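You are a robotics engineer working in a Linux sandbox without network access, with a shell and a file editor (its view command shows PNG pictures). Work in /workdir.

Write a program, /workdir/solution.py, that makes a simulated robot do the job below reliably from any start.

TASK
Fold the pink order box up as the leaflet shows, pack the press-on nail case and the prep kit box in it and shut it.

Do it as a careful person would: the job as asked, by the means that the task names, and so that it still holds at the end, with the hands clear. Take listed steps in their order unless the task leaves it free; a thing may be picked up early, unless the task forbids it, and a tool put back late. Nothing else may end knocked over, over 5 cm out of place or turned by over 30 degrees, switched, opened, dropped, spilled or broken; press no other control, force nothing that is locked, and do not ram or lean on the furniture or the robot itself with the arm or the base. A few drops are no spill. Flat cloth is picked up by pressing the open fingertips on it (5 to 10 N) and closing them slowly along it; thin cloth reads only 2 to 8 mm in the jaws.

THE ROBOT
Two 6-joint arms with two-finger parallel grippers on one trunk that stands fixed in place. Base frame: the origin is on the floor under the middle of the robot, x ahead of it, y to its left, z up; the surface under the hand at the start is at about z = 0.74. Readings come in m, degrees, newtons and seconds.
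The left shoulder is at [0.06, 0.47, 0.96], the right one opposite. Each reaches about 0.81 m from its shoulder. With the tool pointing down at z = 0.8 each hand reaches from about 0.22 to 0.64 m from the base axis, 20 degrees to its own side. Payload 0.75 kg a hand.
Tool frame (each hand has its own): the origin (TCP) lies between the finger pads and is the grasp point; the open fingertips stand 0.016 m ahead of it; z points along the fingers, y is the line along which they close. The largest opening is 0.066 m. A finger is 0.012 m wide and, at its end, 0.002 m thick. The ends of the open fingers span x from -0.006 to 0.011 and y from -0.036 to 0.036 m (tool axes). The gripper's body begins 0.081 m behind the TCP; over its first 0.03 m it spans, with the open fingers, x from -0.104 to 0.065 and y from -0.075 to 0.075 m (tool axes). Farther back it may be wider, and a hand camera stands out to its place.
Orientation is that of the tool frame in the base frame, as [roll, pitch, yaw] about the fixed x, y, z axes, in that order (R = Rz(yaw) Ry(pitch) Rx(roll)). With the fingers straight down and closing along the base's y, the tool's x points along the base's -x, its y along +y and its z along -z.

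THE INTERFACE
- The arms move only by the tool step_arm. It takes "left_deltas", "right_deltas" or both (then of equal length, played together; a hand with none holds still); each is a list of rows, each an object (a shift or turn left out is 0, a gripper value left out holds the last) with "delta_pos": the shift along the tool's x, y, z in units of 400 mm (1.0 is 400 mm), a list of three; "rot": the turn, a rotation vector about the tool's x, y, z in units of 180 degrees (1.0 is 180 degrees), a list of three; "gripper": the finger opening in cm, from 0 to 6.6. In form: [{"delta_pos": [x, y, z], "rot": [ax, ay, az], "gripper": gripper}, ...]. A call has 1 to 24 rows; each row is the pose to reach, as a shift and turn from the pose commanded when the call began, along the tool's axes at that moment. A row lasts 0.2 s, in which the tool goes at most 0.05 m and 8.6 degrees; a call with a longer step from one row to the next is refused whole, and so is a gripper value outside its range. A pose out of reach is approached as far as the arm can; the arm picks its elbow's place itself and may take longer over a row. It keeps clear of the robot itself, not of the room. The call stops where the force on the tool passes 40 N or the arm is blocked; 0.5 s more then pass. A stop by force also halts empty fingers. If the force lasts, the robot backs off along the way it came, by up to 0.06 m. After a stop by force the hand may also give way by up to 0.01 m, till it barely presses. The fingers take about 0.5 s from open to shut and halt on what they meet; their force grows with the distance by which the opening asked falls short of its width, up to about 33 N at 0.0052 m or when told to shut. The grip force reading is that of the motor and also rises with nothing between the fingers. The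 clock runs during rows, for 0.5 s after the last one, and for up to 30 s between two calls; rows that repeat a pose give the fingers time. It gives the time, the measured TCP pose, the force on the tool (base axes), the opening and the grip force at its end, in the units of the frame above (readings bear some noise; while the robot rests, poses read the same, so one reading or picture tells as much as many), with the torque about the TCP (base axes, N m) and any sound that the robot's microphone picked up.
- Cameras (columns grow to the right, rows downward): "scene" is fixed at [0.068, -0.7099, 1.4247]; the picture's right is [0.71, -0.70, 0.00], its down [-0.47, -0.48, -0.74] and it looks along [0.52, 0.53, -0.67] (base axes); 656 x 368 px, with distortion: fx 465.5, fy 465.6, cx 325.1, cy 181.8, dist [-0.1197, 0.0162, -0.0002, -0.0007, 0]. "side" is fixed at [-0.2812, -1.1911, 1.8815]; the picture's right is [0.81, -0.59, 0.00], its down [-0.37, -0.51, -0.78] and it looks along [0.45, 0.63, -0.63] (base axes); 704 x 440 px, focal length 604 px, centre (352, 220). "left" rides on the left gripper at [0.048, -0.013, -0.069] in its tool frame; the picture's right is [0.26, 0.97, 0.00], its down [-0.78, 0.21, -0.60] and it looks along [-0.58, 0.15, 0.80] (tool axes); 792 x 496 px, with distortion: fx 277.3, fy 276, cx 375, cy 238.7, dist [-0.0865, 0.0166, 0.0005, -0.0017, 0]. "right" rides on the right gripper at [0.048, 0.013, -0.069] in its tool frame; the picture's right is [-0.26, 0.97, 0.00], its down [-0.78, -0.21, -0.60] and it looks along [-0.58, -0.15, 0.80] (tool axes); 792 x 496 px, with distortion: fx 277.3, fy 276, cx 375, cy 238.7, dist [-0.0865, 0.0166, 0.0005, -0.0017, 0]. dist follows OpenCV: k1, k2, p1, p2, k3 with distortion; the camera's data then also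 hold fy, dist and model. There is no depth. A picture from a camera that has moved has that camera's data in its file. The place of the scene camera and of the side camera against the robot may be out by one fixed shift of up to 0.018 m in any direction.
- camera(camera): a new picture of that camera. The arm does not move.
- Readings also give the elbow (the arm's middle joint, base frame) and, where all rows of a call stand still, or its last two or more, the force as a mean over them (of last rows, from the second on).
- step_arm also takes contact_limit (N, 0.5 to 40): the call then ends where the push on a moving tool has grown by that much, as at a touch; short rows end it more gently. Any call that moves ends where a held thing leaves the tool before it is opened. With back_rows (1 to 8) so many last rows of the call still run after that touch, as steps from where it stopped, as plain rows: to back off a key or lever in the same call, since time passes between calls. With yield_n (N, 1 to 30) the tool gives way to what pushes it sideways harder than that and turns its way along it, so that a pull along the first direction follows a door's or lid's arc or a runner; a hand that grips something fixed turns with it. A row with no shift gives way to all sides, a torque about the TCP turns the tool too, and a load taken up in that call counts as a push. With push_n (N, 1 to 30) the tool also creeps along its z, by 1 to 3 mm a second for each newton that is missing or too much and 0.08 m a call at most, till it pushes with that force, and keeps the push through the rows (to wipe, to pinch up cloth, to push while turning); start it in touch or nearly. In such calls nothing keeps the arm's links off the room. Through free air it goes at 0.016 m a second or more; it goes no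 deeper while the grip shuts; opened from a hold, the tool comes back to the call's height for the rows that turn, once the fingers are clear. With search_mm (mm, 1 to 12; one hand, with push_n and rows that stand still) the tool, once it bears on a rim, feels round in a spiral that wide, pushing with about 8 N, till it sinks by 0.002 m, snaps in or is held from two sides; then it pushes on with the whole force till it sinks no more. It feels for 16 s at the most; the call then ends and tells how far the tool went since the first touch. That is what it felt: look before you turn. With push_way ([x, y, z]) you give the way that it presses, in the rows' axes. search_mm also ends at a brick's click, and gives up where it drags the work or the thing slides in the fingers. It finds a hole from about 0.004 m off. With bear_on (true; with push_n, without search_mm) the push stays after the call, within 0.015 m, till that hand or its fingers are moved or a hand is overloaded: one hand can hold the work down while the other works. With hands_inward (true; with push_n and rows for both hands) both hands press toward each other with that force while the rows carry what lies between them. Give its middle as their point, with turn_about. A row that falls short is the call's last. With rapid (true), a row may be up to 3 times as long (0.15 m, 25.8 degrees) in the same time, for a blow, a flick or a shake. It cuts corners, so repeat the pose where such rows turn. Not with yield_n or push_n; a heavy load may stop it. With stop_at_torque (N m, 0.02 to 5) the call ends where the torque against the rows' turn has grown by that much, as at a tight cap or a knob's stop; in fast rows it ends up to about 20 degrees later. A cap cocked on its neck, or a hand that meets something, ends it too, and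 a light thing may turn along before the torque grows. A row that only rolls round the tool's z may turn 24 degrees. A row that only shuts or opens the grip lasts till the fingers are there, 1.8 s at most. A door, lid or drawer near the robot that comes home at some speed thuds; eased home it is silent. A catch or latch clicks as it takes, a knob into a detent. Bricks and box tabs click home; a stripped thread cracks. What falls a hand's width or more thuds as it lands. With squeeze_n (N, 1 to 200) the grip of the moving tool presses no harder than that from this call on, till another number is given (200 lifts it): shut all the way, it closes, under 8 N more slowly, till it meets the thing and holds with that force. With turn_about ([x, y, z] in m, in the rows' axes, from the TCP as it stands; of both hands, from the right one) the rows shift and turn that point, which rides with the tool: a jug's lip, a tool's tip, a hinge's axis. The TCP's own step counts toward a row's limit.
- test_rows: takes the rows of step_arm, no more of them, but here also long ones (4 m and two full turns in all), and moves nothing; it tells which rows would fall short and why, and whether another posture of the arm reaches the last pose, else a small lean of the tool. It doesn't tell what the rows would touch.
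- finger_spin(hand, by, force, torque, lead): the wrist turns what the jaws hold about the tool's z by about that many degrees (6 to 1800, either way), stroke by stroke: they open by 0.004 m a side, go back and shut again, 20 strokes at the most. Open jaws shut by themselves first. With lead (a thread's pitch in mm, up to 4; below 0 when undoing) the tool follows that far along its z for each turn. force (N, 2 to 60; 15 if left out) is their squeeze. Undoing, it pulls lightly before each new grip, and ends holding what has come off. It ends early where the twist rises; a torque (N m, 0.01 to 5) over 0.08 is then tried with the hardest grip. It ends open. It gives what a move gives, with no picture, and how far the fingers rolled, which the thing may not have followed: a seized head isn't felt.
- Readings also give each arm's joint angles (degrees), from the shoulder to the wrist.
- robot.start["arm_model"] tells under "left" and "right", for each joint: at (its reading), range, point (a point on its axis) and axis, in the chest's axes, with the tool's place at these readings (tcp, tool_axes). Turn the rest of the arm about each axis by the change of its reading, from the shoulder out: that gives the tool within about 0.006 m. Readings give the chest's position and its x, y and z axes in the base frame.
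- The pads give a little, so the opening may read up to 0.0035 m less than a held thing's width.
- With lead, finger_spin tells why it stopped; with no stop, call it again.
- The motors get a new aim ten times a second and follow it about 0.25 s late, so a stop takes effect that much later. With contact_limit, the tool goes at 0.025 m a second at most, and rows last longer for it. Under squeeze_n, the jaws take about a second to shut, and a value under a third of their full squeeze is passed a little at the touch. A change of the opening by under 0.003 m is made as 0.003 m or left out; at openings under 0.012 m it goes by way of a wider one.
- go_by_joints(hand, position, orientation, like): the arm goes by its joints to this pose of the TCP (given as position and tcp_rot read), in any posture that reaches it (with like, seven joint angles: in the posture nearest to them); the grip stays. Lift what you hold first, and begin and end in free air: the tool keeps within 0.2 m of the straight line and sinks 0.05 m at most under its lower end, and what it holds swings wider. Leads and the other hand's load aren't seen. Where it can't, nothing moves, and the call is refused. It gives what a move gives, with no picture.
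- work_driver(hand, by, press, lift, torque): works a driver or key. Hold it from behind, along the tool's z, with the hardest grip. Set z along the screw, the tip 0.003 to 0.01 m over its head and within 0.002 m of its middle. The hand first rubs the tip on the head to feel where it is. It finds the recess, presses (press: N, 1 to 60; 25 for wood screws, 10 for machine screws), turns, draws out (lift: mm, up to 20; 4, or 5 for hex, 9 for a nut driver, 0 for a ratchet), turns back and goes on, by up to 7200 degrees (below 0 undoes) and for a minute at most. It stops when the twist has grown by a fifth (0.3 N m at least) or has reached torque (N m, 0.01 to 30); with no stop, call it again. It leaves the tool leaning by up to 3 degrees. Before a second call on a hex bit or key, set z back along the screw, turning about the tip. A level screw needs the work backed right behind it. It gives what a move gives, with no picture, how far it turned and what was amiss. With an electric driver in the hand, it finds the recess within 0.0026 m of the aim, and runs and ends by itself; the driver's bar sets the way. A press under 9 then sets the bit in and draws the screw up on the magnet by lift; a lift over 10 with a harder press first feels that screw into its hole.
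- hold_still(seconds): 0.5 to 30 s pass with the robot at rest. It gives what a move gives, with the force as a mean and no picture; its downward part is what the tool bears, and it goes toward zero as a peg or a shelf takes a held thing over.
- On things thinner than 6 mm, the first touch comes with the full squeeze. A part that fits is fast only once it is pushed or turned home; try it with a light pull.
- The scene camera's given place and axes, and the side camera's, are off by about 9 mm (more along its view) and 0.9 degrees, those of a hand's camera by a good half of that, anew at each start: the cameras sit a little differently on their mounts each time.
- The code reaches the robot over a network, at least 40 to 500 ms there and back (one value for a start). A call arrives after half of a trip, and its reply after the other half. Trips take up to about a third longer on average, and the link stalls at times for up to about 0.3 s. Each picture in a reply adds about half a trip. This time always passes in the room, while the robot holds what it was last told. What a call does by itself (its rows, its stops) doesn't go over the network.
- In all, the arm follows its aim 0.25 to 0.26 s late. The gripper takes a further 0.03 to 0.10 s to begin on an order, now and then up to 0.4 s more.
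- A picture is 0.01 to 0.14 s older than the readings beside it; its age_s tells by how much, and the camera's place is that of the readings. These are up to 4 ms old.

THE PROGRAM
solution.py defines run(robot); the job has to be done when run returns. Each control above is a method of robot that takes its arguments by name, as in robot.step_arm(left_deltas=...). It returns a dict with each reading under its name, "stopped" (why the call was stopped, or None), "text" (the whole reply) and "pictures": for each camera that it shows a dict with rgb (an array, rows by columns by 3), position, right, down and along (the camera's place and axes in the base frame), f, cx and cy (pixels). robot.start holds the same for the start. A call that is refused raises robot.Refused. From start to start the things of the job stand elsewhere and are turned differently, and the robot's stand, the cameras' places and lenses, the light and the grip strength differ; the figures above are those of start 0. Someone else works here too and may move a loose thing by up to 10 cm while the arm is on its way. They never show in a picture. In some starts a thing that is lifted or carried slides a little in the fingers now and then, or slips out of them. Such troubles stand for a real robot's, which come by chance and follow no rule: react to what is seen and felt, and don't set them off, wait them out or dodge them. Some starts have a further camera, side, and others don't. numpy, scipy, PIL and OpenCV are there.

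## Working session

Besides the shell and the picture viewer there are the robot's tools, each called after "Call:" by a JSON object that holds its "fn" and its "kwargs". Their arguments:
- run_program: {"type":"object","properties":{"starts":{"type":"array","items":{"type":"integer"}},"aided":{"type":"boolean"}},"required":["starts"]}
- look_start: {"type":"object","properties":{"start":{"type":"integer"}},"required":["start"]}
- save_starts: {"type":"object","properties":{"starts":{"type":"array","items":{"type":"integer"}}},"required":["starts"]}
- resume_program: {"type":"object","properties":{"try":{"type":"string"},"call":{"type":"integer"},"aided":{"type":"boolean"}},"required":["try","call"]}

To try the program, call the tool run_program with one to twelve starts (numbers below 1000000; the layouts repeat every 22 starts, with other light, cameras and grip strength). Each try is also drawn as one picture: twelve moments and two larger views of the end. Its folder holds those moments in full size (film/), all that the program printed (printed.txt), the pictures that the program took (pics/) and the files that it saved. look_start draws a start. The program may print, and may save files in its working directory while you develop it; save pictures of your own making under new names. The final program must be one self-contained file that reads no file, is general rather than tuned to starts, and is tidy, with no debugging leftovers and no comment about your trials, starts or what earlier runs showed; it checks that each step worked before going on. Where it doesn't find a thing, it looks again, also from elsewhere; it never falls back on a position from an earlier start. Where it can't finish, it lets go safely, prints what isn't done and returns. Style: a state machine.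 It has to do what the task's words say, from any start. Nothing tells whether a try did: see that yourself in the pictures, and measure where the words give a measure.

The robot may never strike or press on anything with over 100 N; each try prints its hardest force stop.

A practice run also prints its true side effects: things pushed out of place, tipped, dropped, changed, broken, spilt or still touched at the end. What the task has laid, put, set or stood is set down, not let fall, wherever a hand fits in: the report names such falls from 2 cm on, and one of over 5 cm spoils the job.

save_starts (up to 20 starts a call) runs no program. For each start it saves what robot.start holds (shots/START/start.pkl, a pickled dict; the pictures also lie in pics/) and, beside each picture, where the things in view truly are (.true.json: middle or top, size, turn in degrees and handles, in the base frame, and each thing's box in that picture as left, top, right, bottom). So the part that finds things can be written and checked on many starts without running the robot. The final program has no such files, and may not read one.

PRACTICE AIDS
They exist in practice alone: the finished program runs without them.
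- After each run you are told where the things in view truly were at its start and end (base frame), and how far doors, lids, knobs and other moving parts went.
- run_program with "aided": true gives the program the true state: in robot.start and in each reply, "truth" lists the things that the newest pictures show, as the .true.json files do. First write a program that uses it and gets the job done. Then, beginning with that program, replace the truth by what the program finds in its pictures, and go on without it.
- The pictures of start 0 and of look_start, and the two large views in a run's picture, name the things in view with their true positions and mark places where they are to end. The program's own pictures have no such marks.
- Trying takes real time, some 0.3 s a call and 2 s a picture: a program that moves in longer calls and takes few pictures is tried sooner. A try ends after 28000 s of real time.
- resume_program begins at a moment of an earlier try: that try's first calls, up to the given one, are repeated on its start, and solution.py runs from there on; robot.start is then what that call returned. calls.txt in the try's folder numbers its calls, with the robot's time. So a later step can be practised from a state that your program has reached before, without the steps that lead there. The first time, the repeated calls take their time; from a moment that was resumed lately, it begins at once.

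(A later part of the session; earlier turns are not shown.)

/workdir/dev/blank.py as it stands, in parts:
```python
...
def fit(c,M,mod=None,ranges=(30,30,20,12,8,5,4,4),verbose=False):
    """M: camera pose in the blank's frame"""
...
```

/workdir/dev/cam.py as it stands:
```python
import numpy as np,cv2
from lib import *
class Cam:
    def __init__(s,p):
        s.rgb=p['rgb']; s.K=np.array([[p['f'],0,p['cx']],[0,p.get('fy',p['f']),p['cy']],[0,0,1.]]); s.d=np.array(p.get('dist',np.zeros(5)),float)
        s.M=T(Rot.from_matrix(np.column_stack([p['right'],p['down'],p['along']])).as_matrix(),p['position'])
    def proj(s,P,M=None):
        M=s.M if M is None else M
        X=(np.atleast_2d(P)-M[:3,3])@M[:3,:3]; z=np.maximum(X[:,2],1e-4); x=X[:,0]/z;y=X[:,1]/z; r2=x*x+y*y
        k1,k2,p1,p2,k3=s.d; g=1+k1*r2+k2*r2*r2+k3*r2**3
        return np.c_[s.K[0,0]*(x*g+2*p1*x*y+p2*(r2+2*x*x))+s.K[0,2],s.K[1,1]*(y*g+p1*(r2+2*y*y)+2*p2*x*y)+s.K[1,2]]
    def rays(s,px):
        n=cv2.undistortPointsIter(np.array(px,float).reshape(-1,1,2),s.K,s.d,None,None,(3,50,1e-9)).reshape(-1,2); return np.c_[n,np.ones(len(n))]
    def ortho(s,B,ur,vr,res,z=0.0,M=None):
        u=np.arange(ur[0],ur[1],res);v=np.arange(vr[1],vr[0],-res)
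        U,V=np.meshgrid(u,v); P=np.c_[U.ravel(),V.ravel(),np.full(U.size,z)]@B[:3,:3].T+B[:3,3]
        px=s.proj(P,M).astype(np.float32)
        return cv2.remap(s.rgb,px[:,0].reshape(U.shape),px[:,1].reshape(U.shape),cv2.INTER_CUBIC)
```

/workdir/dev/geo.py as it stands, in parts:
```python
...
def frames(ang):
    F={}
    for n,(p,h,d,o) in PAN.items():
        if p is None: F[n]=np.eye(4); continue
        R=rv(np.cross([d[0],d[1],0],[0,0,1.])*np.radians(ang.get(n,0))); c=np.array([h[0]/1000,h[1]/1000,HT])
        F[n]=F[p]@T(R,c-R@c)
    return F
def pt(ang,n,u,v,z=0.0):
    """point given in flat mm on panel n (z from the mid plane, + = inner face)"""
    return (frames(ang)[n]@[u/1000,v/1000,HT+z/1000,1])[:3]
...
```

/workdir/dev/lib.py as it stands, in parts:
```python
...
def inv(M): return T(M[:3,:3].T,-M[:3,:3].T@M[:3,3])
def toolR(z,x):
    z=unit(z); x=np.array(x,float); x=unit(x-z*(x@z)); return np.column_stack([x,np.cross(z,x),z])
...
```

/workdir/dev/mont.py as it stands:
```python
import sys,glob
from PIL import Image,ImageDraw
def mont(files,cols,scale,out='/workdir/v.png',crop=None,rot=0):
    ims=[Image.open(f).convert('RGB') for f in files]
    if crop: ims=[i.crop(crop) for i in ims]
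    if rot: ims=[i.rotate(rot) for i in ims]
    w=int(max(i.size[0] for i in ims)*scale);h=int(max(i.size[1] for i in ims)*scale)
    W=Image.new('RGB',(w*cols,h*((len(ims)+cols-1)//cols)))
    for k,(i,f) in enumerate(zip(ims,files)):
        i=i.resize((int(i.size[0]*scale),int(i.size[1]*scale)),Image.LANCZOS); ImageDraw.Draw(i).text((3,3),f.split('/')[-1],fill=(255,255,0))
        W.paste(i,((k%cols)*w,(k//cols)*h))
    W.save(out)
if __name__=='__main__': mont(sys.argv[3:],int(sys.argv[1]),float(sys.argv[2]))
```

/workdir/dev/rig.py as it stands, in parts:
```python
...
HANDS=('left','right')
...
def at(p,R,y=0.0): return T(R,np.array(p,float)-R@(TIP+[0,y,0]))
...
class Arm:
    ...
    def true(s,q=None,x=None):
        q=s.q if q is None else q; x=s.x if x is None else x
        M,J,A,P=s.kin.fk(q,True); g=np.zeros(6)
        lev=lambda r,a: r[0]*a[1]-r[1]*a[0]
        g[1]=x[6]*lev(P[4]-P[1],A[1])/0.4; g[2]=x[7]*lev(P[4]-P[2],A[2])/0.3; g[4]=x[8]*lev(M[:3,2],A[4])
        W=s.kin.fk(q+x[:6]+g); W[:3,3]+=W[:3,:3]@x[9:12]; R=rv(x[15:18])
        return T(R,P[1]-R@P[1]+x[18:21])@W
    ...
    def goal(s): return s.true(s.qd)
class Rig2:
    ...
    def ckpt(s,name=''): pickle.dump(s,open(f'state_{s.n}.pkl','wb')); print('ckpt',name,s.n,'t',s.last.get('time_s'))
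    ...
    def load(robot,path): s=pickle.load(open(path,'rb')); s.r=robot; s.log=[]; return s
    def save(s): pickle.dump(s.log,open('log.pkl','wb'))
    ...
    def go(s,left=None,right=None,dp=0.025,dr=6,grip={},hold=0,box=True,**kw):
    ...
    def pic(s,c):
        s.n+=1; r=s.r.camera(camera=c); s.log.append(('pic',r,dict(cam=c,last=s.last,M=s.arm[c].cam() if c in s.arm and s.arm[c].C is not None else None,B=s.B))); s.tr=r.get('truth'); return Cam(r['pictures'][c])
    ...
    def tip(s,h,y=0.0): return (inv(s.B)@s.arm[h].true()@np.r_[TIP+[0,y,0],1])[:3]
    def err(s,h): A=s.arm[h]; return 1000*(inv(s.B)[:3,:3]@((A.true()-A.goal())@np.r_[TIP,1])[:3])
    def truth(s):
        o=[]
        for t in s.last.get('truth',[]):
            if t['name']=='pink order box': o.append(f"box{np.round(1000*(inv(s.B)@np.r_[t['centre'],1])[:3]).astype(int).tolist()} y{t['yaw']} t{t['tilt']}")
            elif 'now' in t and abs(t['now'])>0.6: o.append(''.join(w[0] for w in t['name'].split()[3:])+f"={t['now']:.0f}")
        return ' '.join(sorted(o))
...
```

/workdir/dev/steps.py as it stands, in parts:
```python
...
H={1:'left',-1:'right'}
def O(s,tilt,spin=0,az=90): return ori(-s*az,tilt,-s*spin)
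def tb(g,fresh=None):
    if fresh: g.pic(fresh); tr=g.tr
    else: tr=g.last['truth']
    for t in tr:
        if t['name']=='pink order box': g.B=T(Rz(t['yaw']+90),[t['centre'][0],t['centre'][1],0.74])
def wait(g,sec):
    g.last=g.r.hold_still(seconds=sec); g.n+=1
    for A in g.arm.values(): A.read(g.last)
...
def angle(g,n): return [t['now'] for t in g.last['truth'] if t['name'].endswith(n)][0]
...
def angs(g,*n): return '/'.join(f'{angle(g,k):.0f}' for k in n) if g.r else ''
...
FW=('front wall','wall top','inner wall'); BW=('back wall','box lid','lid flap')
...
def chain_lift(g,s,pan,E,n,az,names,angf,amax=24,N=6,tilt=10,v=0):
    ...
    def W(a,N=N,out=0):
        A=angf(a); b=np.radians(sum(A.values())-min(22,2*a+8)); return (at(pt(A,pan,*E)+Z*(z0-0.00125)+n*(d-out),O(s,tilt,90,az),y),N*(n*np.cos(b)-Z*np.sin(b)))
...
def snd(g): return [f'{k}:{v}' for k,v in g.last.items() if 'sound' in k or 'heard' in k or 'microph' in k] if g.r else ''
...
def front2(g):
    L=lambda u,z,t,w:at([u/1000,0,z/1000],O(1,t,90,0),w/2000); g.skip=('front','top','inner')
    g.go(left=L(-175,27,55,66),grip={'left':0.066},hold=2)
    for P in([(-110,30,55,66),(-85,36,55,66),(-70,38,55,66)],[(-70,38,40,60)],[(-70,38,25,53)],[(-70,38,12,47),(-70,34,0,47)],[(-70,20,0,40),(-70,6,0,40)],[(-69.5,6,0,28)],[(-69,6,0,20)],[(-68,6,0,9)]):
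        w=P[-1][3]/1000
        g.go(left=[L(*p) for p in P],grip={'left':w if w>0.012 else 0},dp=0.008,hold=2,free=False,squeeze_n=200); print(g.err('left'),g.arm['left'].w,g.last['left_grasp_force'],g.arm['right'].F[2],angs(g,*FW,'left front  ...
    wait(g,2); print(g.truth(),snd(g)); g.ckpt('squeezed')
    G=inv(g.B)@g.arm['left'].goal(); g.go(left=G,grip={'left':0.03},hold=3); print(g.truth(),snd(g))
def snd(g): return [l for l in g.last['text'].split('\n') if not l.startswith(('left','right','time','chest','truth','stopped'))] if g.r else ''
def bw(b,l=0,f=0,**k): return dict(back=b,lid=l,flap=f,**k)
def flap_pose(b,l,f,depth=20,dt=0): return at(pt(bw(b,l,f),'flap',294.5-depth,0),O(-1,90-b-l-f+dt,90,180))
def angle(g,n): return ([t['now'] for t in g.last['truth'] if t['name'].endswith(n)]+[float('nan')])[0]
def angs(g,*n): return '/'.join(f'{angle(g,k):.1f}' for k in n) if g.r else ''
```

Call:
{"fn": "resume_program", "kwargs": {"try": "runs/036_start16", "call": 183, "aided": true}}

```text
start 16: the program ran to its end; ended at 585 s after 10 calls; force stops 0; side effects: order box right side is still touched; picture: runs/038_start16/film.png
truly, at the start (base frame, m): pink order box middle [0.321, -0.055, 0.741], turned -88.0 degrees; press-on nail case middle [0.287, 0.24, 0.754], turned -87.0 degrees; pink order box inside top [0.323, -0.055, 0.743], turned -88.0 degrees; prep kit box middle [0.361, 0.24, 0.754], turned -95.0 degrees; pink order box back wall middle [0.416, -0.052, 0.741], turned to -0.0 degrees (shut 90.0, open 0.0); pink order box right side middle [0.325, -0.17, 0.741], turned to -0.0 degrees (shut 90.0, open 0.0); pink order box right back ear middle [0.417, -0.167, 0.741], turned to 0.0 degrees (shut 90.0, open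 0.0); pink order box front wall middle [0.226, -0.058, 0.741], turned to -0.0 degrees (shut 90.0, open 0.0); pink order box right front ear middle [0.232, -0.173, 0.741], turned to -0.0 degrees (shut 90.0, open 0.0); pink order box left side middle [0.317, 0.06, 0.741], turned to -0.0 degrees (shut 90.0, open 0.0); pink order box wall top middle [0.194, -0.059, 0.741], turned to -0.0 degrees (shut 90.0, open 0.0); pink order box left back ear middle [0.41, 0.063, 0.741], turned to 0.0 degrees (shut 90.0, open 0.0); pink order box lid middle [0.506, -0.049, 0.741], turned to -0.0 degrees (shut 90.0, open 0.0); pink order box inner wall middle [0.162, -0.06, 0.741], turned to -0.0 degrees (shut 90.0, open 0.0); pink order box left front ear middle [0.225, 0.057, 0.741], turned to -0.0 degrees (shut 90.0, open 0.0); pink order box right lid wing middle [0.512, -0.152, 0.741], turned to 0.0 degrees (shut 90.0, open 0.0)
truly, at the end (base frame, m): pink order box middle [0.342, -0.069, 0.767], turned 180.0 degrees; press-on nail case middle [0.287, 0.24, 0.754], turned -87.0 degrees; pink order box inside top [0.342, -0.07, 0.769], turned 180.0 degrees; prep kit box middle [0.361, 0.24, 0.754], turned -95.0 degrees; pink order box right side middle [0.255, -0.068, 0.799], turned to 88.3 degrees (shut 90.0, open 0.0); pink order box front wall middle [0.343, -0.002, 0.796], turned to 89.8 degrees (shut 90.0, open 0.0); pink order box inner wall middle [0.343, -0.009, 0.799], turned to 108.1 degrees (shut 90.0, open 0.0); pink order box right back ear middle [0.285, -0.135, 0.799], turned to 84.0 degrees (shut 90.0, open 0.0); pink order box wall top middle [0.344, -0.005, 0.826], turned to 69.7 degrees (shut 90.0, open 0.0); pink order box right front ear middle [0.285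, -0.005, 0.799], turned to 89.6 degrees (shut 90.0, open 0.0); pink order box back wall middle [0.341, -0.164, 0.767], turned to -1.1 degrees (shut 90.0, open 0.0); pink order box left side middle [0.429, -0.069, 0.793], turned to 90.0 degrees (shut 90.0, open 0.0); pink order box left back ear middle [0.4, -0.135, 0.794], turned to 83.9 degrees (shut 90.0, open 0.0); pink order box right lid wing middle [0.238, -0.256, 0.768], turned to 0.1 degrees (shut 90.0, open 0.0); order board middle [0.325, 0.24, 0.743], turned -90.0 degrees; pink order box lid middle [0.341, -0.254, 0.765], turned to -0.0 degrees (shut 90.0, open 0.0)
truly, parts that move: pink order box back wall turns from 90 (shut) to 0 (open) degrees: -0 at the start, -1.1 to -0 on the way, -1.1 at the end; pink order box right side turns from 90 (shut) to 0 (open) degrees: -0 at the start, -0 to 89.9 on the way, 88.3 at the end; pink order box right back ear turns from 90 (shut) to 0 (open) degrees: 0 at the start, 0 to 84 on the way, 84 at the end; pink order box front wall turns from 90 (shut) to 0 (open) degrees: -0 at the start, -0 to 90 on the way, 89.8 at the end; pink order box right front ear turns from 90 (shut) to 0 (open) degrees: -0 at the start, -0 to 89.6 on the way, 89.6 at the end; pink order box left side turns from 90 (shut) to 0 (open) degrees: -0 at the start, -0 to 90 on the way, 90 at the end; pink order box wall top turns from 90 (shut) to 0 (open) degrees: -0 at the start, -0 to 70.7 on the way, 69.7 at the end; pink order box left back ear turns from 90 (shut) to 0 (open) degrees: 0 at the start, 0 to 83.9 on the way, 83.9 at the end
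89.8/69.6/108.8
89.8/69.6/108.5 box[-1, -1, 27] y180.0 t2 bw=-1 fw=90 iw=108 lbe=84 ls=90 rbe=84 rs=88 wt=70
89.8/69.7/108.1
```

```bash
cd /workdir; ls runs/038_start16/pics; python3 dev/mont.py 1 1.6 runs/038_start16/pics/*_left.png
```

```text
230_side.json
230_side.png
233_side.json
233_side.png
234_scene.json
234_scene.png
240_left.json
240_left.png
```

View /workdir/v.png

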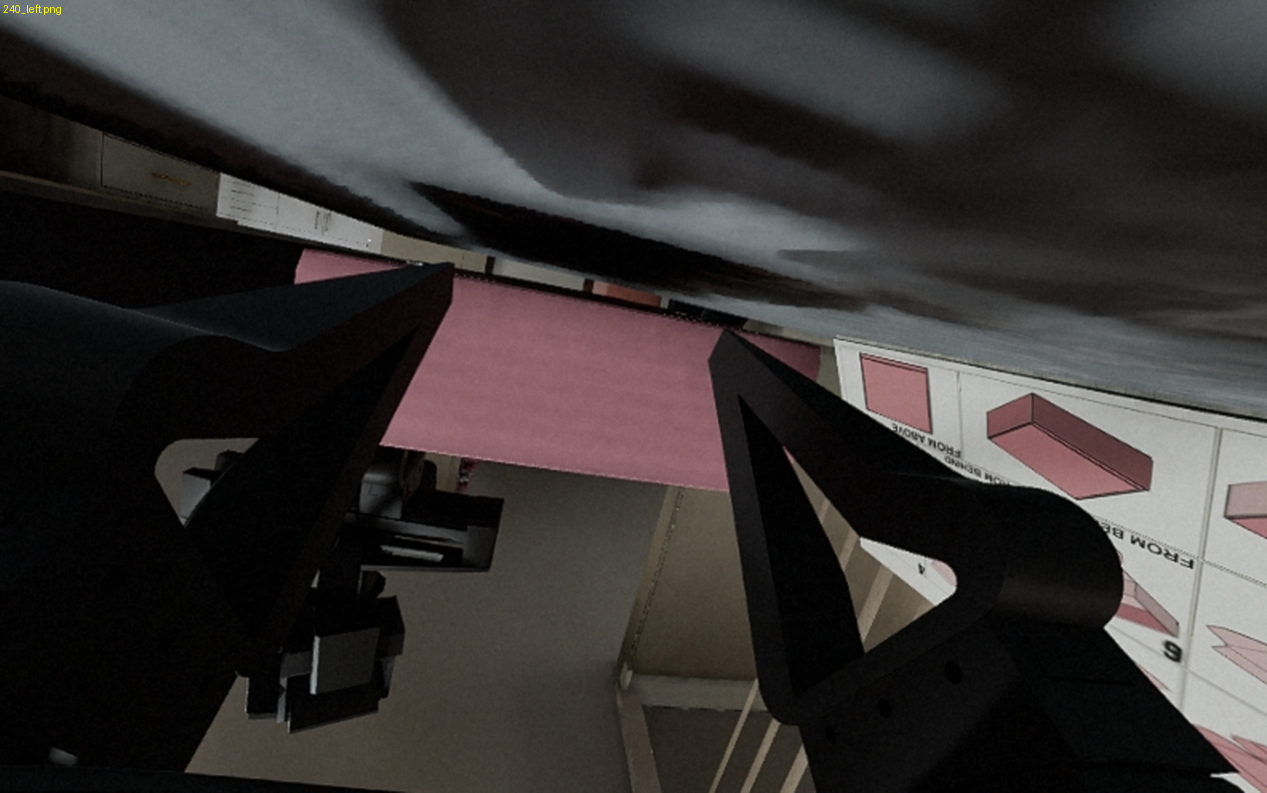

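```bash
cd /workdir; cat > dev/g2.py <<'E'
import json,glob,numpy as np,collections
D=collections.defaultdict(list)
for s in range(22):
    tr={}
    for f in glob.glob(f'shots/{s}/pics/*.true.json'):
        j=json.load(open(f)); j=j if isinstance(j,list) else j.get('things',j)
        for t in j: tr[t['name']]=t
    b=tr['pink order box']; c=np.array(b['centre'][:2])
    P=[(np.array(t['centre'][:2])) for n,t in tr.items() if n.split('box ')[-1] in('lid','lid flap','back wall','front wall','wall top','inner wall')]+[c]
    P=np.array(P); u=np.linalg.svd(P-P.mean(0))[2][0]; u*=np.sign(u[0]); v=np.array([-u[1],u[0]])
    for n,t in tr.items():
        if not n.startswith('pink order box '): continue
        for k in('centre','pivot'):
            if k in t: d=np.array(t[k][:2])-c; D[n[15:],k].append([d@u*1000,d@v*1000,t[k][2]*1000])
        for h in t.get('handles',[]): d=np.array(h[:2])-c; D[n[15:],'handle'].append([d@u*1000,d@v*1000,h[2]*1000])
for k in sorted(D):
    if 'right' not in k[0]: a=np.array(D[k]); print(k,len(a),a.mean(0).round(2),a.std(0).round(1))
E
python3 dev/g2.py; ls runs/005_start16/pics/*.png | head -0; python3 - <<'E'
import sys; sys.path.insert(0,'/workdir/dev')
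from rig import *
import cv2
L=pickle.load(open('/workdir/runs/006_start16/log.pkl','rb')); out=[]
for k,r,i in L:
    if k=='pic' and i['cam'] in HANDS and i['M'] is not None:
        c=Cam(r['pictures'][i['cam']]); M,inf=blank.fit(c,inv(i['B'])@i['M'])
        d=np.linalg.norm(M[:3,3]-[-0.187,0,0]); print(i['cam'],(M[:3,3]*1000).round())
        im=c.ortho(np.eye(4),(-0.2,-0.05),(-0.09,0.09),0.0004,z=0.0025,M=M); out.append(im)
cv2.imwrite('/workdir/v.png',np.vstack([np.hstack(out[:4]),np.hstack(out[4:8])])[...,::-1])
E
```

```text
('back wall', 'centre') 22 [ 9.526e+01 -1.000e-02  7.410e+02] [0.4 0.3 0. ]
('back wall', 'pivot') 22 [ 66.78  -0.   741.  ] [0.4 0.4 0. ]
('front wall', 'centre') 20 [-9.521e+01  4.000e-02  7.410e+02] [0.3 0.3 0. ]
('front wall', 'pivot') 20 [-6.653e+01 -7.000e-02  7.410e+02] [0.5 0.2 0. ]
('inner wall', 'centre') 14 [-158.57    0.    741.  ] [0.4 0.3 0. ]
('inner wall', 'handle') 14 [-1.7878e+02  7.0000e-02  7.4100e+02] [0.4 0.4 0. ]
('inner wall', 'pivot') 14 [-1.3028e+02  5.0000e-02  7.4100e+02] [0.3 0.4 0. ]
('left back ear', 'centre') 20 [ 92.75 115.03 741.  ] [0.4 0.3 0. ]
('left back ear', 'handle') 20 [115.33 103.83 741.  ] [0.4 0.4 0. ]
('left back ear', 'pivot') 20 [ 63.17 115.88 741.  ] [0.4 0.3 0. ]
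('left front ear', 'centre') 18 [-92.55 115.09 741.  ] [0.4 0.4 0. ]
('left front ear', 'handle') 18 [-115.24  103.91  741.  ] [0.5 0.4 0. ]
('left front ear', 'pivot') 18 [-63.25 115.73 741.  ] [0.4 0.4 0. ]
('left lid wing', 'centre') 7 [188.46 103.   741.  ] [0.4 0.3 0. ]
('left lid wing', 'handle') 7 [202.69 123.17 741.  ] [0.5 0.3 0. ]
('left lid wing', 'pivot') 7 [185.54  82.16 741.  ] [0.5 0.5 0. ]
('left side', 'centre') 22 [-3.0000e-02  1.1517e+02  7.4100e+02] [0.3 0.3 0. ]
('left side', 'pivot') 22 [1.000e-02 8.645e+01 7.410e+02] [0.4 0.4 0. ]
('lid', 'centre') 18 [1.8518e+02 4.0000e-02 7.4100e+02] [0.4 0.2 0. ]
('lid', 'pivot') 18 [1.2362e+02 9.0000e-02 7.4100e+02] [0.4 0.4 0. ]
('lid flap', 'centre') 4 [2.7066e+02 6.0000e-02 7.4100e+02] [0.5 0.1 0. ]
('lid flap', 'handle') 4 [ 2.8748e+02 -1.5000e-01  7.4100e+02] [0.3 0.4 0. ]
('lid flap', 'pivot') 4 [ 2.4686e+02 -1.0000e-02  7.4100e+02] [0.3 0.2 0. ]
('wall top', 'centre') 18 [-1.2702e+02 -2.0000e-02  7.4100e+02] [0.4 0.3 0. ]
('wall top', 'pivot') 18 [-1.2356e+02  1.0000e-01  7.4100e+02] [0.5 0.2 0. ]
left [-49.  96. 126.]
left [-29. 166. 109.]
left [  1. 193. 107.]
left [-47. 259. 299.]
right [-49. -85. 127.]
right [ -33. -158.  106.]
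right [  -0. -183.  106.]
right [ -50. -252.  291.]
right [ -49. -174.   92.]
right [ -50. -165.  119.]
left [-51.  65.  87.]
```

View /workdir/v.png

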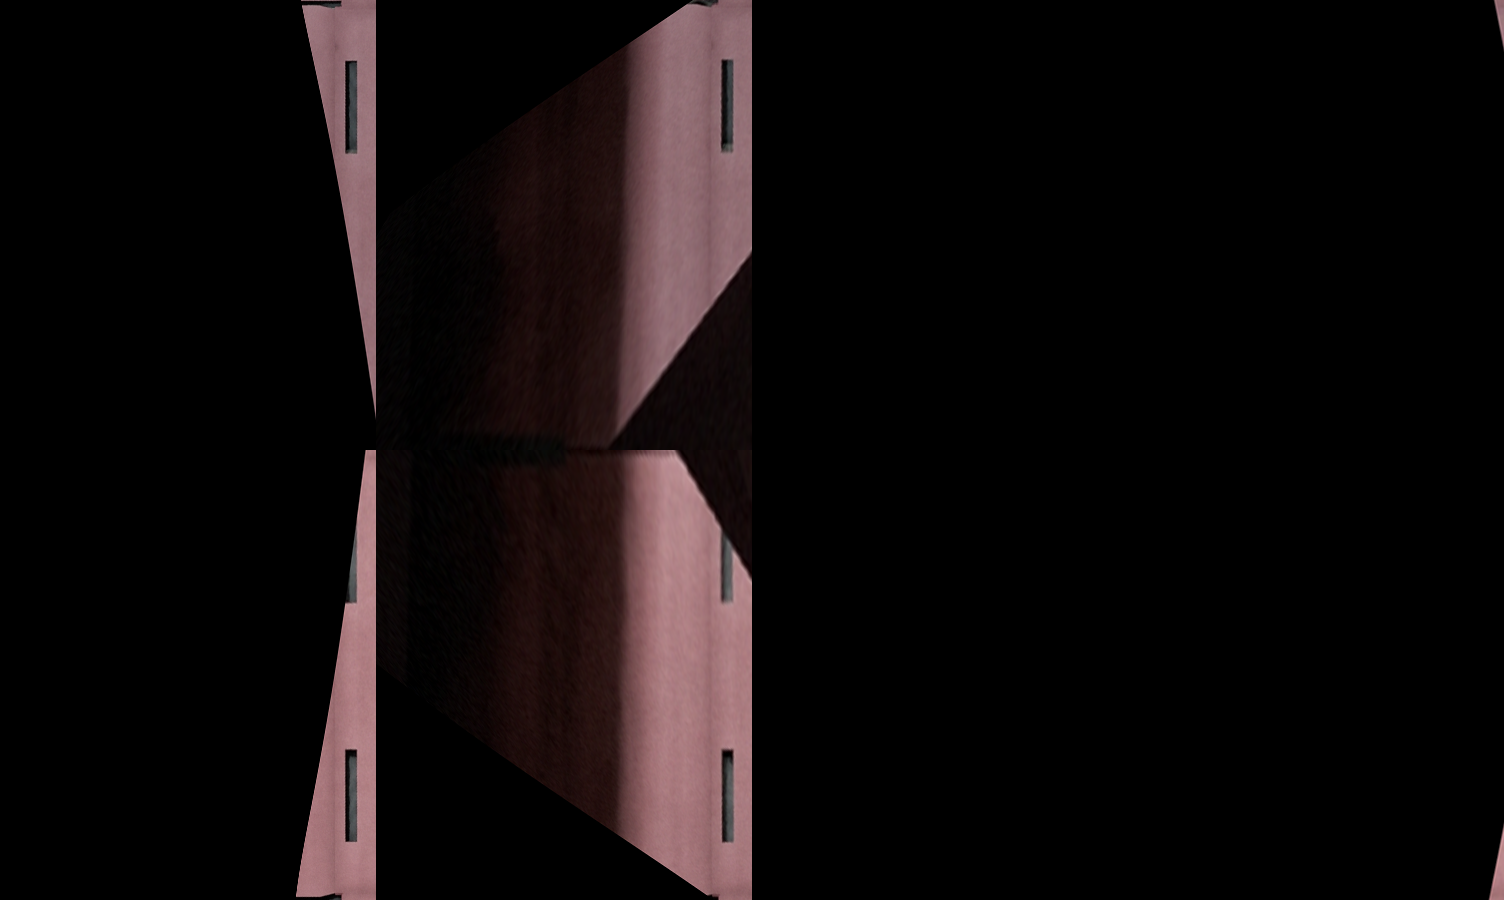

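```bash
cd /workdir; cat > solution.py <<'E'
import sys; sys.path.insert(0,'/workdir/dev')
from steps import *
def run(robot):
    g=Rig2.load(robot,'/workdir/runs/036_start16/state_183.pkl')
    try:
        L=lambda u,z,t,w:at([u/1000,0,z/1000],O(1,t,90,0),w/2000); g.skip=('front','top','inner','sideR')
        g.go(left=L(-63.3,25,0,0),grip={'left':0.025},hold=2); g.go(left=[L(-63.3,85,0,0),L(-200,120,20,0)]); g.pic('side'); g.pic('scene')
        L=lambda u,z,v=0:at([u/1000,v,z/1000],O(1,3,0,0))
        g.go(left=[L(-61,90),L(-61,68)],grip={'left':0},hold=2)
        for F in(8,16,24,32):
            g.go(left=(L(-61,60),[0,0,-F]),dp=0.004,hold=2,free=False); print(F,1000*g.tip('left'),g.arm['left'].F,angs(g,*FW),snd(g))
        wait(g,2); print(angs(g,*FW),snd(g))
        g.go(left=L(-61,75)); print(angs(g,*FW),snd(g)); wait(g,10); print(angs(g,*FW),snd(g))
    finally: g.save()
E
python3 dev/dry.py
```

```text
(no output)
```

Call:
{"fn": "resume_program", "kwargs": {"try": "runs/036_start16", "call": 183, "aided": true}}

```text
start 16: the program ran to its end; ended at 595 s after 12 calls; force stops 1, the hardest at 43 N; side effects: none; picture: runs/039_start16/film.png
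truly, at the start (base frame, m): pink order box middle [0.321, -0.055, 0.741], turned -88.0 degrees; press-on nail case middle [0.287, 0.24, 0.754], turned -87.0 degrees; pink order box inside top [0.323, -0.055, 0.743], turned -88.0 degrees; prep kit box middle [0.361, 0.24, 0.754], turned -95.0 degrees; pink order box back wall middle [0.416, -0.052, 0.741], turned to -0.0 degrees (shut 90.0, open 0.0); pink order box right side middle [0.325, -0.17, 0.741], turned to -0.0 degrees (shut 90.0, open 0.0); pink order box right back ear middle [0.417, -0.167, 0.741], turned to 0.0 degrees (shut 90.0, open 0.0); pink order box front wall middle [0.226, -0.058, 0.741], turned to -0.0 degrees (shut 90.0, open 0.0); pink order box right front ear middle [0.232, -0.173, 0.741], turned to -0.0 degrees (shut 90.0, open 0.0); pink order box left side middle [0.317, 0.06, 0.741], turned to -0.0 degrees (shut 90.0, open 0.0); pink order box wall top middle [0.194, -0.059, 0.741], turned to -0.0 degrees (shut 90.0, open 0.0); pink order box left back ear middle [0.41, 0.063, 0.741], turned to 0.0 degrees (shut 90.0, open 0.0); pink order box lid middle [0.506, -0.049, 0.741], turned to -0.0 degrees (shut 90.0, open 0.0); pink order box inner wall middle [0.162, -0.06, 0.741], turned to -0.0 degrees (shut 90.0, open 0.0); pink order box left front ear middle [0.225, 0.057, 0.741], turned to -0.0 degrees (shut 90.0, open 0.0); pink order box right lid wing middle [0.512, -0.152, 0.741], turned to 0.0 degrees (shut 90.0, open 0.0)
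truly, at the end (base frame, m): pink order box middle [0.344, -0.069, 0.741], turned -180.0 degrees; press-on nail case middle [0.287, 0.24, 0.754], turned -87.0 degrees; pink order box inside top [0.344, -0.071, 0.743], turned -180.0 degrees; prep kit box middle [0.361, 0.24, 0.754], turned -95.0 degrees; pink order box wall top middle [0.344, -0.006, 0.8], turned to 69.8 degrees (shut 90.0, open 0.0); pink order box inner wall middle [0.344, -0.01, 0.773], turned to 108.4 degrees (shut 90.0, open 0.0); pink order box front wall middle [0.344, -0.003, 0.77], turned to 89.8 degrees (shut 90.0, open 0.0); pink order box back wall middle [0.344, -0.165, 0.742], turned to 0.0 degrees (shut 90.0, open 0.0); pink order box right back ear middle [0.287, -0.136, 0.77], turned to 84.0 degrees (shut 90.0, open 0.0); pink order box lid middle [0.344, -0.255, 0.742], turned to -0.0 degrees (shut 90.0, open 0.0); pink order box left back ear middle [0.401, -0.136, 0.77], turned to 83.9 degrees (shut 90.0, open 0.0); pink order box right side middle [0.258, -0.069, 0.77], turned to 89.9 degrees (shut 90.0, open 0.0); pink order box left side middle [0.431, -0.069, 0.77], turned to 90.0 degrees (shut 90.0, open 0.0); pink order box right lid wing middle [0.241, -0.258, 0.742], turned to 0.1 degrees (shut 90.0, open 0.0); pink order box left lid wing middle [0.447, -0.258, 0.742], turned to 0.1 degrees (shut 90.0, open 0.0); pink order box lid flap middle [0.344, -0.34, 0.742], turned to 0.0 degrees (shut 90.0, open 0.0)
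truly, parts that move: pink order box back wall turns from 90 (shut) to 0 (open) degrees: -0 at the start, -0 to -0 on the way, 0 at the end; pink order box right side turns from 90 (shut) to 0 (open) degrees: -0 at the start, -0 to 89.9 on the way, 89.9 at the end; pink order box right back ear turns from 90 (shut) to 0 (open) degrees: 0 at the start, 0 to 84 on the way, 84 at the end; pink order box front wall turns from 90 (shut) to 0 (open) degrees: -0 at the start, -0 to 90.4 on the way, 89.8 at the end; pink order box right front ear turns from 90 (shut) to 0 (open) degrees: -0 at the start, -0 to -0 on the way, -0 at the end; pink order box left side turns from 90 (shut) to 0 (open) degrees: -0 at the start, -0 to 90 on the way, 90 at the end; pink order box wall top turns from 90 (shut) to 0 (open) degrees: -0 at the start, -0 to 70.7 on the way, 69.8 at the end; pink order box left back ear turns from 90 (shut) to 0 (open) degrees: 0 at the start, 0 to 83.9 on the way, 83.9 at the end
8 [-61.6  -1.4  63.3] [-1.2  3.3 16.2] 90.0/69.7/108.7 []
16 [-61.   -1.3  63.3] [ 0.9 -1.2 27.4] 90.4/69.2/109.1 []
24 [-61.2  -1.3  63.3] [ 5.3 -8.8 34.4] 90.4/69.4/108.9 []
STOP stopped in row 4 (left hand): the force on the tool passed its limit at 43 N (the readings are from after the stop); the commanded pose is now the measured one
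32 [-61.7  -0.9  63.3] [-1.5  3.4  0.1] 89.8/69.8/108.4 ['stops so far: 1, the hardest at 43 N']
89.8/69.8/108.4 ['stops so far: 1, the hardest at 43 N']
89.8/69.8/108.4 ['stops so far: 1, the hardest at 43 N']
89.8/69.8/108.4 ['stops so far: 1, the hardest at 43 N']
```

```bash
cd /workdir; python3 -c "
import pickle
for r in('035','036'):
  L=pickle.load(open(f'runs/{r}_start16/log.pkl','rb'))
  print([(x['left_gripper_width'],x['left_grasp_force']) for k,x,_ in L if k=='move'])
"
cat > solution.py <<'E'
import sys; sys.path.insert(0,'/workdir/dev')
from steps import *
def run(robot):
    g=Rig2.load(robot,'/workdir/runs/036_start16/state_183.pkl')
    try:
        L=lambda u,z,t=0:at([u/1000,0,z/1000],O(1,t,90,0)); g.skip=('front','top','inner','sideR'); A=g.arm['left']
        def rep(t): print(t,1000*g.tip('left'),A.F,A.w,g.last['left_grasp_force'],angs(g,*FW,'left front ear','right front ear'),snd(g))
        g.pic('scene'); g.go(left=L(-63.3,25),grip={'left':0.025},hold=2); g.go(left=L(-63.3,16),hold=1)
        g.go(left=L(-63.3,16),grip={'left':0},hold=5,squeeze_n=200,free=False); rep('shut'); wait(g,2); rep('wait')
        for z,F in((16,10),(13,18),(10,20),(7,20)):
            g.go(left=(L(-63.3,z),[0,0,-F]),dp=0.002,hold=1,free=False); rep(F)
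        g.go(left=L(-63.3,16),free=False); g.go(left=L(-63.3,16),grip={'left':0},hold=4,squeeze_n=8,free=False); rep('8N')
        for z,F in((16,10),(12,15),(7,15)):
            g.go(left=(L(-63.3,z),[0,0,-F]),dp=0.002,hold=1,free=False); rep(F)
        g.go(left=(L(-63.3,10),[0,0,-5]),grip={'left':0.025},hold=3,free=False); rep('open')
    finally: g.save()
E
python3 dev/dry.py 2>&1 | tail -3
```

```text
[(0.066, 0.1), (0.066, 0.1), (0.06, 0.0), (0.0531, 0.2), (0.0471, 0.0), (0.0386, 0.6), (0.0285, 1.6), (0.0237, 10.8), (0.0085, 16.4), (0.0306, 0.2)]
[(0.0255, 0.0), (0.0255, 0.0), (0.0, 14.6), (0.0, 14.6), (0.0, 14.9), (0.0, 14.5), (0.0, 14.2), (0.0251, 0.1), (0.0251, 0.1), (0.0085, 20.2), (0.0085, 21.3), (0.0085, 20.9), (0.0085, 20.9), (0.0085, 20.7), (0.0085, 21.1), (0.0085, 21.1)]
```

Call:
{"fn": "resume_program", "kwargs": {"try": "runs/036_start16", "call": 183, "aided": true}}

```text
start 16: the program ran to its end; ended at 589 s after 15 calls; force stops 0; side effects: none; picture: runs/040_start16/film.png
truly, at the start (base frame, m): pink order box middle [0.321, -0.055, 0.741], turned -88.0 degrees; press-on nail case middle [0.287, 0.24, 0.754], turned -87.0 degrees; pink order box inside top [0.323, -0.055, 0.743], turned -88.0 degrees; prep kit box middle [0.361, 0.24, 0.754], turned -95.0 degrees; pink order box back wall middle [0.416, -0.052, 0.741], turned to -0.0 degrees (shut 90.0, open 0.0); pink order box right side middle [0.325, -0.17, 0.741], turned to -0.0 degrees (shut 90.0, open 0.0); pink order box right back ear middle [0.417, -0.167, 0.741], turned to 0.0 degrees (shut 90.0, open 0.0); pink order box front wall middle [0.226, -0.058, 0.741], turned to -0.0 degrees (shut 90.0, open 0.0); pink order box right front ear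 middle [0.232, -0.173, 0.741], turned to -0.0 degrees (shut 90.0, open 0.0); pink order box left side middle [0.317, 0.06, 0.741], turned to -0.0 degrees (shut 90.0, open 0.0); pink order box wall top middle [0.194, -0.059, 0.741], turned to -0.0 degrees (shut 90.0, open 0.0); pink order box left back ear middle [0.41, 0.063, 0.741], turned to 0.0 degrees (shut 90.0, open 0.0); pink order box lid middle [0.506, -0.049, 0.741], turned to -0.0 degrees (shut 90.0, open 0.0); pink order box inner wall middle [0.162, -0.06, 0.741], turned to -0.0 degrees (shut 90.0, open 0.0); pink order box left front ear middle [0.225, 0.057, 0.741], turned to -0.0 degrees (shut 90.0, open 0.0); pink order box right lid wing middle [0.512, -0.152, 0.741], turned to 0.0 degrees (shut 90.0, open 0.0)
truly, at the end (base frame, m): pink order box middle [0.342, -0.073, 0.742], turned 180.0 degrees; press-on nail case middle [0.287, 0.24, 0.754], turned -87.0 degrees; pink order box inside top [0.342, -0.074, 0.743], turned 180.0 degrees; prep kit box middle [0.361, 0.24, 0.754], turned -95.0 degrees; pink order box front wall middle [0.342, -0.006, 0.77], turned to 89.6 degrees (shut 90.0, open 0.0); pink order box inner wall middle [0.342, -0.013, 0.771], turned to 98.4 degrees (shut 90.0, open 0.0); pink order box wall top middle [0.342, -0.009, 0.799], turned to 80.7 degrees (shut 90.0, open 0.0); pink order box back wall middle [0.342, -0.168, 0.742], turned to -0.0 degrees (shut 90.0, open 0.0); pink order box right back ear middle [0.285, -0.139, 0.77], turned to 84.0 degrees (shut 90.0, open 0.0); pink order box left back ear middle [0.4, -0.139, 0.77], turned to 83.9 degrees (shut 90.0, open 0.0); pink order box lid middle [0.342, -0.258, 0.742], turned to -0.0 degrees (shut 90.0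, open 0.0); pink order box left side middle [0.429, -0.073, 0.77], turned to 90.0 degrees (shut 90.0, open 0.0); pink order box right side middle [0.256, -0.073, 0.77], turned to 89.9 degrees (shut 90.0, open 0.0); pink order box right lid wing middle [0.239, -0.261, 0.742], turned to 0.1 degrees (shut 90.0, open 0.0); pink order box left lid wing middle [0.445, -0.261, 0.742], turned to 0.1 degrees (shut 90.0, open 0.0); pink order box lid flap middle [0.342, -0.343, 0.742], turned to 0.0 degrees (shut 90.0, open 0.0)
truly, parts that move: pink order box back wall turns from 90 (shut) to 0 (open) degrees: -0 at the start, -0.4 to -0 on the way, -0 at the end; pink order box right side turns from 90 (shut) to 0 (open) degrees: -0 at the start, -0 to 89.9 on the way, 89.9 at the end; pink order box right back ear turns from 90 (shut) to 0 (open) degrees: 0 at the start, 0 to 84 on the way, 84 at the end; pink order box front wall turns from 90 (shut) to 0 (open) degrees: -0 at the start, -0 to 90 on the way, 89.6 at the end; pink order box right front ear turns from 90 (shut) to 0 (open) degrees: -0 at the start, -0 to -0 on the way, -0 at the end; pink order box left side turns from 90 (shut) to 0 (open) degrees: -0 at the start, -0 to 90 on the way, 90 at the end; pink order box wall top turns from 90 (shut) to 0 (open) degrees: -0 at the start, -0 to 80.9 on the way, 80.7 at the end; pink order box left back ear turns from 90 (shut) to 0 (open) degrees: 0 at the start, 0 to 83.9 on the way, 83.9 at the end
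shut [-64.2   1.6  17.1] [ 2.3 -3.4  5.6] 0.0085 21.0 90.0/70.3/109.8/nan/nan []
wait [-64.2   1.6  17.1] [ 1.8 -4.2  6.1] 0.0085 21.1 90.0/70.3/109.8/nan/nan []
10 [-64.2   1.7  17.2] [-2.8  7.2 14.8] 0.0085 20.5 90.0/70.9/109.2/nan/nan []
18 [-64.3   1.8  16.5] [ 4.7 -6.1 23.4] 0.0085 21.0 89.9/76.6/103.7/nan/nan []
20 [-64.3   1.6  14. ] [-0.5  0.5 25.3] 0.0085 21.4 90.0/80.6/99.8/nan/nan ['heard: click, click']
20 [-64.3   1.5  14. ] [-1.2  3.  27.3] 0.0085 21.3 90.0/80.6/99.8/nan/nan []
8N [-63.3   2.2  16.7] [ 0.6  0.2 -3.5] 0.0087 9.3 89.7/80.6/99.8/nan/nan []
10 [-65.3   0.8  12.3] [ 3.5 -6.5 10.8] 0.009 7.3 89.7/80.6/99.8/nan/nan []
15 [-66.6  -1.1   4.1] [  6.9 -11.4  16.9] 0.0092 8.6 89.7/80.9/99.5/nan/nan []
15 [-66.6  -1.1   4.1] [ 2.3 -3.4 17.9] 0.0092 8.1 89.7/80.9/99.5/nan/nan []
open [-67.9  -0.1   4.5] [ 3.5 -5.2 -3.2] 0.0251 0.2 89.6/80.7/98.4/nan/nan []
```

```bash
cd /workdir; cat >> dev/steps.py <<'E'
def angs(g,*n): return '/'.join(f'{angle(g,k):.0f}' for k in n) if g.r else ''
def snd(g): return g.last.get('heard','') if g.r else ''
def see(g):
    """pictures of the fixed cameras so that the truth lists all parts"""
    g.pic('scene'); g.pic('side')
E
cat > solution.py <<'E'
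import sys; sys.path.insert(0,'/workdir/dev')
from steps import *
def run(robot):
    g=Rig2.load(robot,'/workdir/runs/036_start16/state_183.pkl')
    try:
        L=lambda u,z,t=0:at([u/1000,0,z/1000],O(1,t,90,0)); g.skip=('front','top','inner','back','lid','flap'); A=g.arm['left']
        g.go(left=L(-63.3,25),grip={'left':0.025},hold=2); g.go(left=L(-63.3,20),hold=1)
        g.go(left=L(-63.3,20),grip={'left':0},hold=5,squeeze_n=200,free=False)
        g.go(left=[(L(-63.3,19),[0,0,-15]),(L(-63.3,13),[0,0,-20])],dp=0.002,hold=1,free=False); print(angs(g,*FW),snd(g),[k for k in g.last if 'hear' in k])
        G=inv(g.B)@A.true(); g.go(left=(G,[0,0,-8]),free=False); see(g); g.ckpt('clicked')
        z0=chain_lift(g,-1,'flap',(294.5,0),(-1,0),180,BW,lambda a:bw(a,0.5*a,0),amax=20); g.ckpt('lifted'); see(g); print(g.truth())
    finally: g.save()
E
python3 dev/dry.py 2>&1 | tail -3
```

```text
(no output)
```

Call:
{"fn": "resume_program", "kwargs": {"try": "runs/036_start16", "call": 183, "aided": true}}

```text
start 16: the program ran to its end; ended at 594 s after 17 calls; force stops 0; side effects: order box front is still touched; order box inner is still touched; picture: runs/041_start16/film.png
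truly, at the start (base frame, m): pink order box middle [0.321, -0.055, 0.741], turned -88.0 degrees; press-on nail case middle [0.287, 0.24, 0.754], turned -87.0 degrees; pink order box inside top [0.323, -0.055, 0.743], turned -88.0 degrees; prep kit box middle [0.361, 0.24, 0.754], turned -95.0 degrees; pink order box back wall middle [0.416, -0.052, 0.741], turned to -0.0 degrees (shut 90.0, open 0.0); pink order box right side middle [0.325, -0.17, 0.741], turned to -0.0 degrees (shut 90.0, open 0.0); pink order box right back ear middle [0.417, -0.167, 0.741], turned to 0.0 degrees (shut 90.0, open 0.0); pink order box front wall middle [0.226, -0.058, 0.741], turned to -0.0 degrees (shut 90.0, open 0.0); pink order box right front ear middle [0.232, -0.173, 0.741], turned to -0.0 degrees (shut 90.0, open 0.0); pink order box left side middle [0.317, 0.06, 0.741], turned to -0.0 degrees (shut 90.0, open 0.0); pink order box wall top middle [0.194, -0.059, 0.741], turned to -0.0 degrees (shut 90.0, open 0.0); pink order box left back ear middle [0.41, 0.063, 0.741], turned to 0.0 degrees (shut 90.0, open 0.0); pink order box lid middle [0.506, -0.049, 0.741], turned to -0.0 degrees (shut 90.0, open 0.0); pink order box inner wall middle [0.162, -0.06, 0.741], turned to -0.0 degrees (shut 90.0, open 0.0); pink order box left front ear middle [0.225, 0.057, 0.741], turned to -0.0 degrees (shut 90.0, open 0.0); pink order box right lid wing middle [0.512, -0.152, 0.741], turned to 0.0 degrees (shut 90.0, open 0.0)
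truly, at the end (base frame, m): pink order box middle [0.344, -0.068, 0.742], turned 180.0 degrees; press-on nail case middle [0.287, 0.24, 0.754], turned -87.0 degrees; pink order box inside top [0.344, -0.07, 0.743], turned 180.0 degrees; prep kit box middle [0.361, 0.24, 0.754], turned -95.0 degrees; pink order box inner wall middle [0.345, -0.008, 0.772], turned to 100.1 degrees (shut 90.0, open 0.0); pink order box front wall middle [0.345, -0.001, 0.77], turned to 89.7 degrees (shut 90.0, open 0.0); pink order box wall top middle [0.345, -0.004, 0.799], turned to 80.2 degrees (shut 90.0, open 0.0); pink order box left front ear middle [0.402, -0.005, 0.77], turned to 89.6 degrees (shut 90.0, open 0.0); pink order box left side middle [0.431, -0.068, 0.77], turned to 90.0 degrees (shut 90.0, open 0.0); pink order box right side middle [0.258, -0.067, 0.77], turned to 89.9 degrees (shut 90.0, open 0.0); pink order box lid flap middle [0.343, -0.338, 0.741], turned to -0.0 degrees (shut 90.0, open 0.0); pink order box left back ear middle [0.401, -0.135, 0.77], turned to 83.9 degrees (shut 90.0, open 0.0); pink order box right back ear middle [0.287, -0.134, 0.77], turned to 84.0 degrees (shut 90.0, open 0.0); pink order box lid middle [0.343, -0.253, 0.741], turned to 0.0 degrees (shut 90.0, open 0.0); pink order box back wall middle [0.344, -0.163, 0.741], turned to -0.0 degrees (shut 90.0, open 0.0); pink order box left lid wing middle [0.446, -0.257, 0.742], turned to 0.1 degrees (shut 90.0, open 0.0)
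truly, parts that move: pink order box back wall turns from 90 (shut) to 0 (open) degrees: -0 at the start, -0.1 to 0.1 on the way, -0 at the end; pink order box right side turns from 90 (shut) to 0 (open) degrees: -0 at the start, -0 to 89.9 on the way, 89.9 at the end; pink order box right back ear turns from 90 (shut) to 0 (open) degrees: 0 at the start, 0 to 84 on the way, 84 at the end; pink order box front wall turns from 90 (shut) to 0 (open) degrees: -0 at the start, -0 to 90.2 on the way, 89.7 at the end; pink order box right front ear turns from 90 (shut) to 0 (open) degrees: -0 at the start, -0 to -0 on the way, -0 at the end; pink order box left side turns from 90 (shut) to 0 (open) degrees: -0 at the start, -0 to 90 on the way, 90 at the end; pink order box wall top turns from 90 (shut) to 0 (open) degrees: -0 at the start, -0 to 80.2 on the way, 80.2 at the end; pink order box left back ear turns from 90 (shut) to 0 (open) degrees: 0 at the start, 0 to 83.9 on the way, 83.9 at the end
90/80/100 click, click ['heard']
ckpt clicked 190 t 572.8
-6.9 z1.1 4.6 z3.5| -0/0/-0 -0/0/-0 -0/0/-0 -0/0/-0 rest -0/0/-0 box[-2, 1, 2] y180.0
ckpt lifted 198 t 592.8
box[-2, 1, 2] y180.0 t0 fw=90 iw=100 lbe=84 ls=90 rbe=84 rs=90 wt=80
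```

```bash
cd /workdir; cat >> dev/steps.py <<'E'
WG=('left lid wing','right lid wing')
def back1(g):
    A=g.arm['left']; G=inv(g.B)@A.goal(); g.skip=('front','top','inner','back','lid','flap')
    P=lambda u,z,t:at([u/1000,0,z/1000],O(-1,t,90,180))
    g.go(left=[G,T(None,[0,0,0.05])@G],right=[P(330,110,40),P(325,45,65)],grip={'right':0.06},hold=1); print('up',[t['centre'] for t in g.last['truth'] if t['name'].endswith('flap')],g.truth())
    g.go(right=P(272,45,65),hold=1)
    g.go(left=[G,(G,[0,0,-8])],right=[P(270,60,65),flap_pose(14,0,11,25)],free=False,hold=1)
    g.go(right=flap_pose(14,0,11,25),grip={'right':0},hold=5,squeeze_n=12,free=False); print('pinch',g.arm['right'].w,angs(g,*BW))
    for b0,b1 in((14,50),(50,80),(80,98)):
        g.go(right=[flap_pose(b,3,0,24) for b in np.linspace(b0,b1,6)[1:]],hold=1,free=False); print(g.err('right'),angs(g,*BW))
    wait(g,5)
    g.go(right=[flap_pose(b,3,0,24) for b in np.linspace(98,48,8)],free=False)
    g.go(right=flap_pose(48,3,0,24),grip={'right':0.06},hold=3,free=False); g.go(right=flap_pose(48,3,0,-25)); print('rest',g.truth()); g.ang.update(bw(48,3,0))
def wing_pose(s,a,b,l,r=38,u=210,lean=20,back=0):
    n='wing'+H[s][0].upper(); A=bw(b,l,0,**{n:a}); F=frames(A)[n][:3,:3]; U=F@[1,0,0]; out=F@[0,s,0]; k=np.radians(lean); z=-U*np.cos(k)-out*np.sin(k)
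    return at(pt(A,n,u,s*(82+r))-z*back/1000,toolR(z,-out))
def vee(s,a,b,l,r=33,u=205,lean=30,back=0):
    F=frames(bw(b,l))['lid'][:3,:3]; U=F@[1,0,0]; k=np.radians(90+a/2); bis=F@[0,s*np.cos(k),np.sin(k)]; h=np.radians(90-a/2); le=np.radians(lean); z=-U*np.cos(le)+bis*np.sin(le)
    return at(pt(bw(b,l),'lid',u,s*82)+bis*r/1000*np.cos(h)-z*back/1000,toolR(z,bis)),(2*r*np.sin(h)+2.5)/1000
def wing(g,s,b=46,l=2,amax=138):
    n='wing'+H[s][0].upper(); g.skip=('front','top','inner',n); W=lambda a,**k:wing_pose(s,a,b,l,**k)
    g.go(right=[W(0,back=90),W(0,back=45)],grip={'right':0.05}); g.go(right=W(0),hold=1)
    g.go(right=W(0),grip={'right':0},hold=5,squeeze_n=14,free=False); o=[g.arm['right'].w]
    for a0,a1 in((0,60),(60,110),(110,amax)):
        g.go(right=[W(a) for a in np.linspace(a0,a1,7)[1:]],hold=1,free=False); o.append(f'{g.err("right")} {angs(g,*BW,H[s]+" lid wing")}')
    wait(g,3)
    g.go(right=[W(a) for a in np.linspace(amax,78,6)],free=False); g.go(right=W(78),grip={'right':0.03},hold=3,free=False); g.go(right=W(78,back=50))
    print(n,*o,'rest',angs(g,*BW,H[s]+' lid wing')); g.ang[n]=78
def crush(g,s,b=46,l=2,dw=10):
    n='wing'+H[s][0].upper(); g.skip=('front','top','inner',n,'lid'); V=lambda a,**k:vee(s,a,b,l,**k); o=[]
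    g.go(right=[V(78,back=70)[0],V(78,back=40)[0]],grip={'right':0.066}); g.go(right=V(78)[0],hold=1)
    for a in(90,105,120,135,150,170):
        G,w=V(a); g.go(right=G,grip={'right':w if w>0.012 else 0},hold=1,free=False,squeeze_n=20); o.append(angs(g,*BW,H[s]+' lid wing'))
    wait(g,dw); o.append(angs(g,H[s]+' lid wing')+f' w{g.arm["right"].w}')
    for a in(140,115,90): G,w=V(a); g.go(right=G,grip={'right':w+0.008},free=False)
    g.go(right=[V(90)[0],V(90,back=70)[0]],grip={'right':0.066}); print(n,*o,'rest',angs(g,*BW,H[s]+' lid wing')); g.ang[n]=92
E
cat > solution.py <<'E'
import sys; sys.path.insert(0,'/workdir/dev')
from steps import *
def run(robot):
    g=Rig2.load(robot,'/workdir/runs/041_start16/state_190.pkl')
    g.ang=dict(sideL=90,sideR=90,fearL=90,fearR=90,bearL=84,bearR=84,front=90,top=90,inner=90)
    try:
        tb(g); back1(g); see(g); g.ckpt('back')
        wing(g,1); crush(g,1); g.ckpt('wingL'); wing(g,-1); crush(g,-1); g.ckpt('wingR')
    finally: g.save()
E
python3 dev/dry.py 2>&1 | tail -30
```

```text
run8/wing240 rrail:flap=-1 rf+:flap=-1 rcam:flap=3 rf+:lid=4 rrail:slab=3 IK:right=-1
run8/wing242 rf+:lid=4 rf+:flap=-1 rrail:flap=-1 rcam:flap=3 IK:right=-1
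run8/crush248 rcam:flap=0 rf+:flap=-1 rf-:flap=-1 rdummy:slab=-20
run8/crush250 rcam:flap=1 rdummy:slab=-20
run8/wing237 rf+:flap=-0 rf-:flap=-1 IK:right=-1 rf+:slab=-2 rrail:slab=-3
run8/wing238 rrail:slab=-3
run8/crush246 rf+:slab=4 rdummy:slab=-20 rcam:flap=4
run8/crush251 rdummy:slab=-20 rcam:flap=4
```

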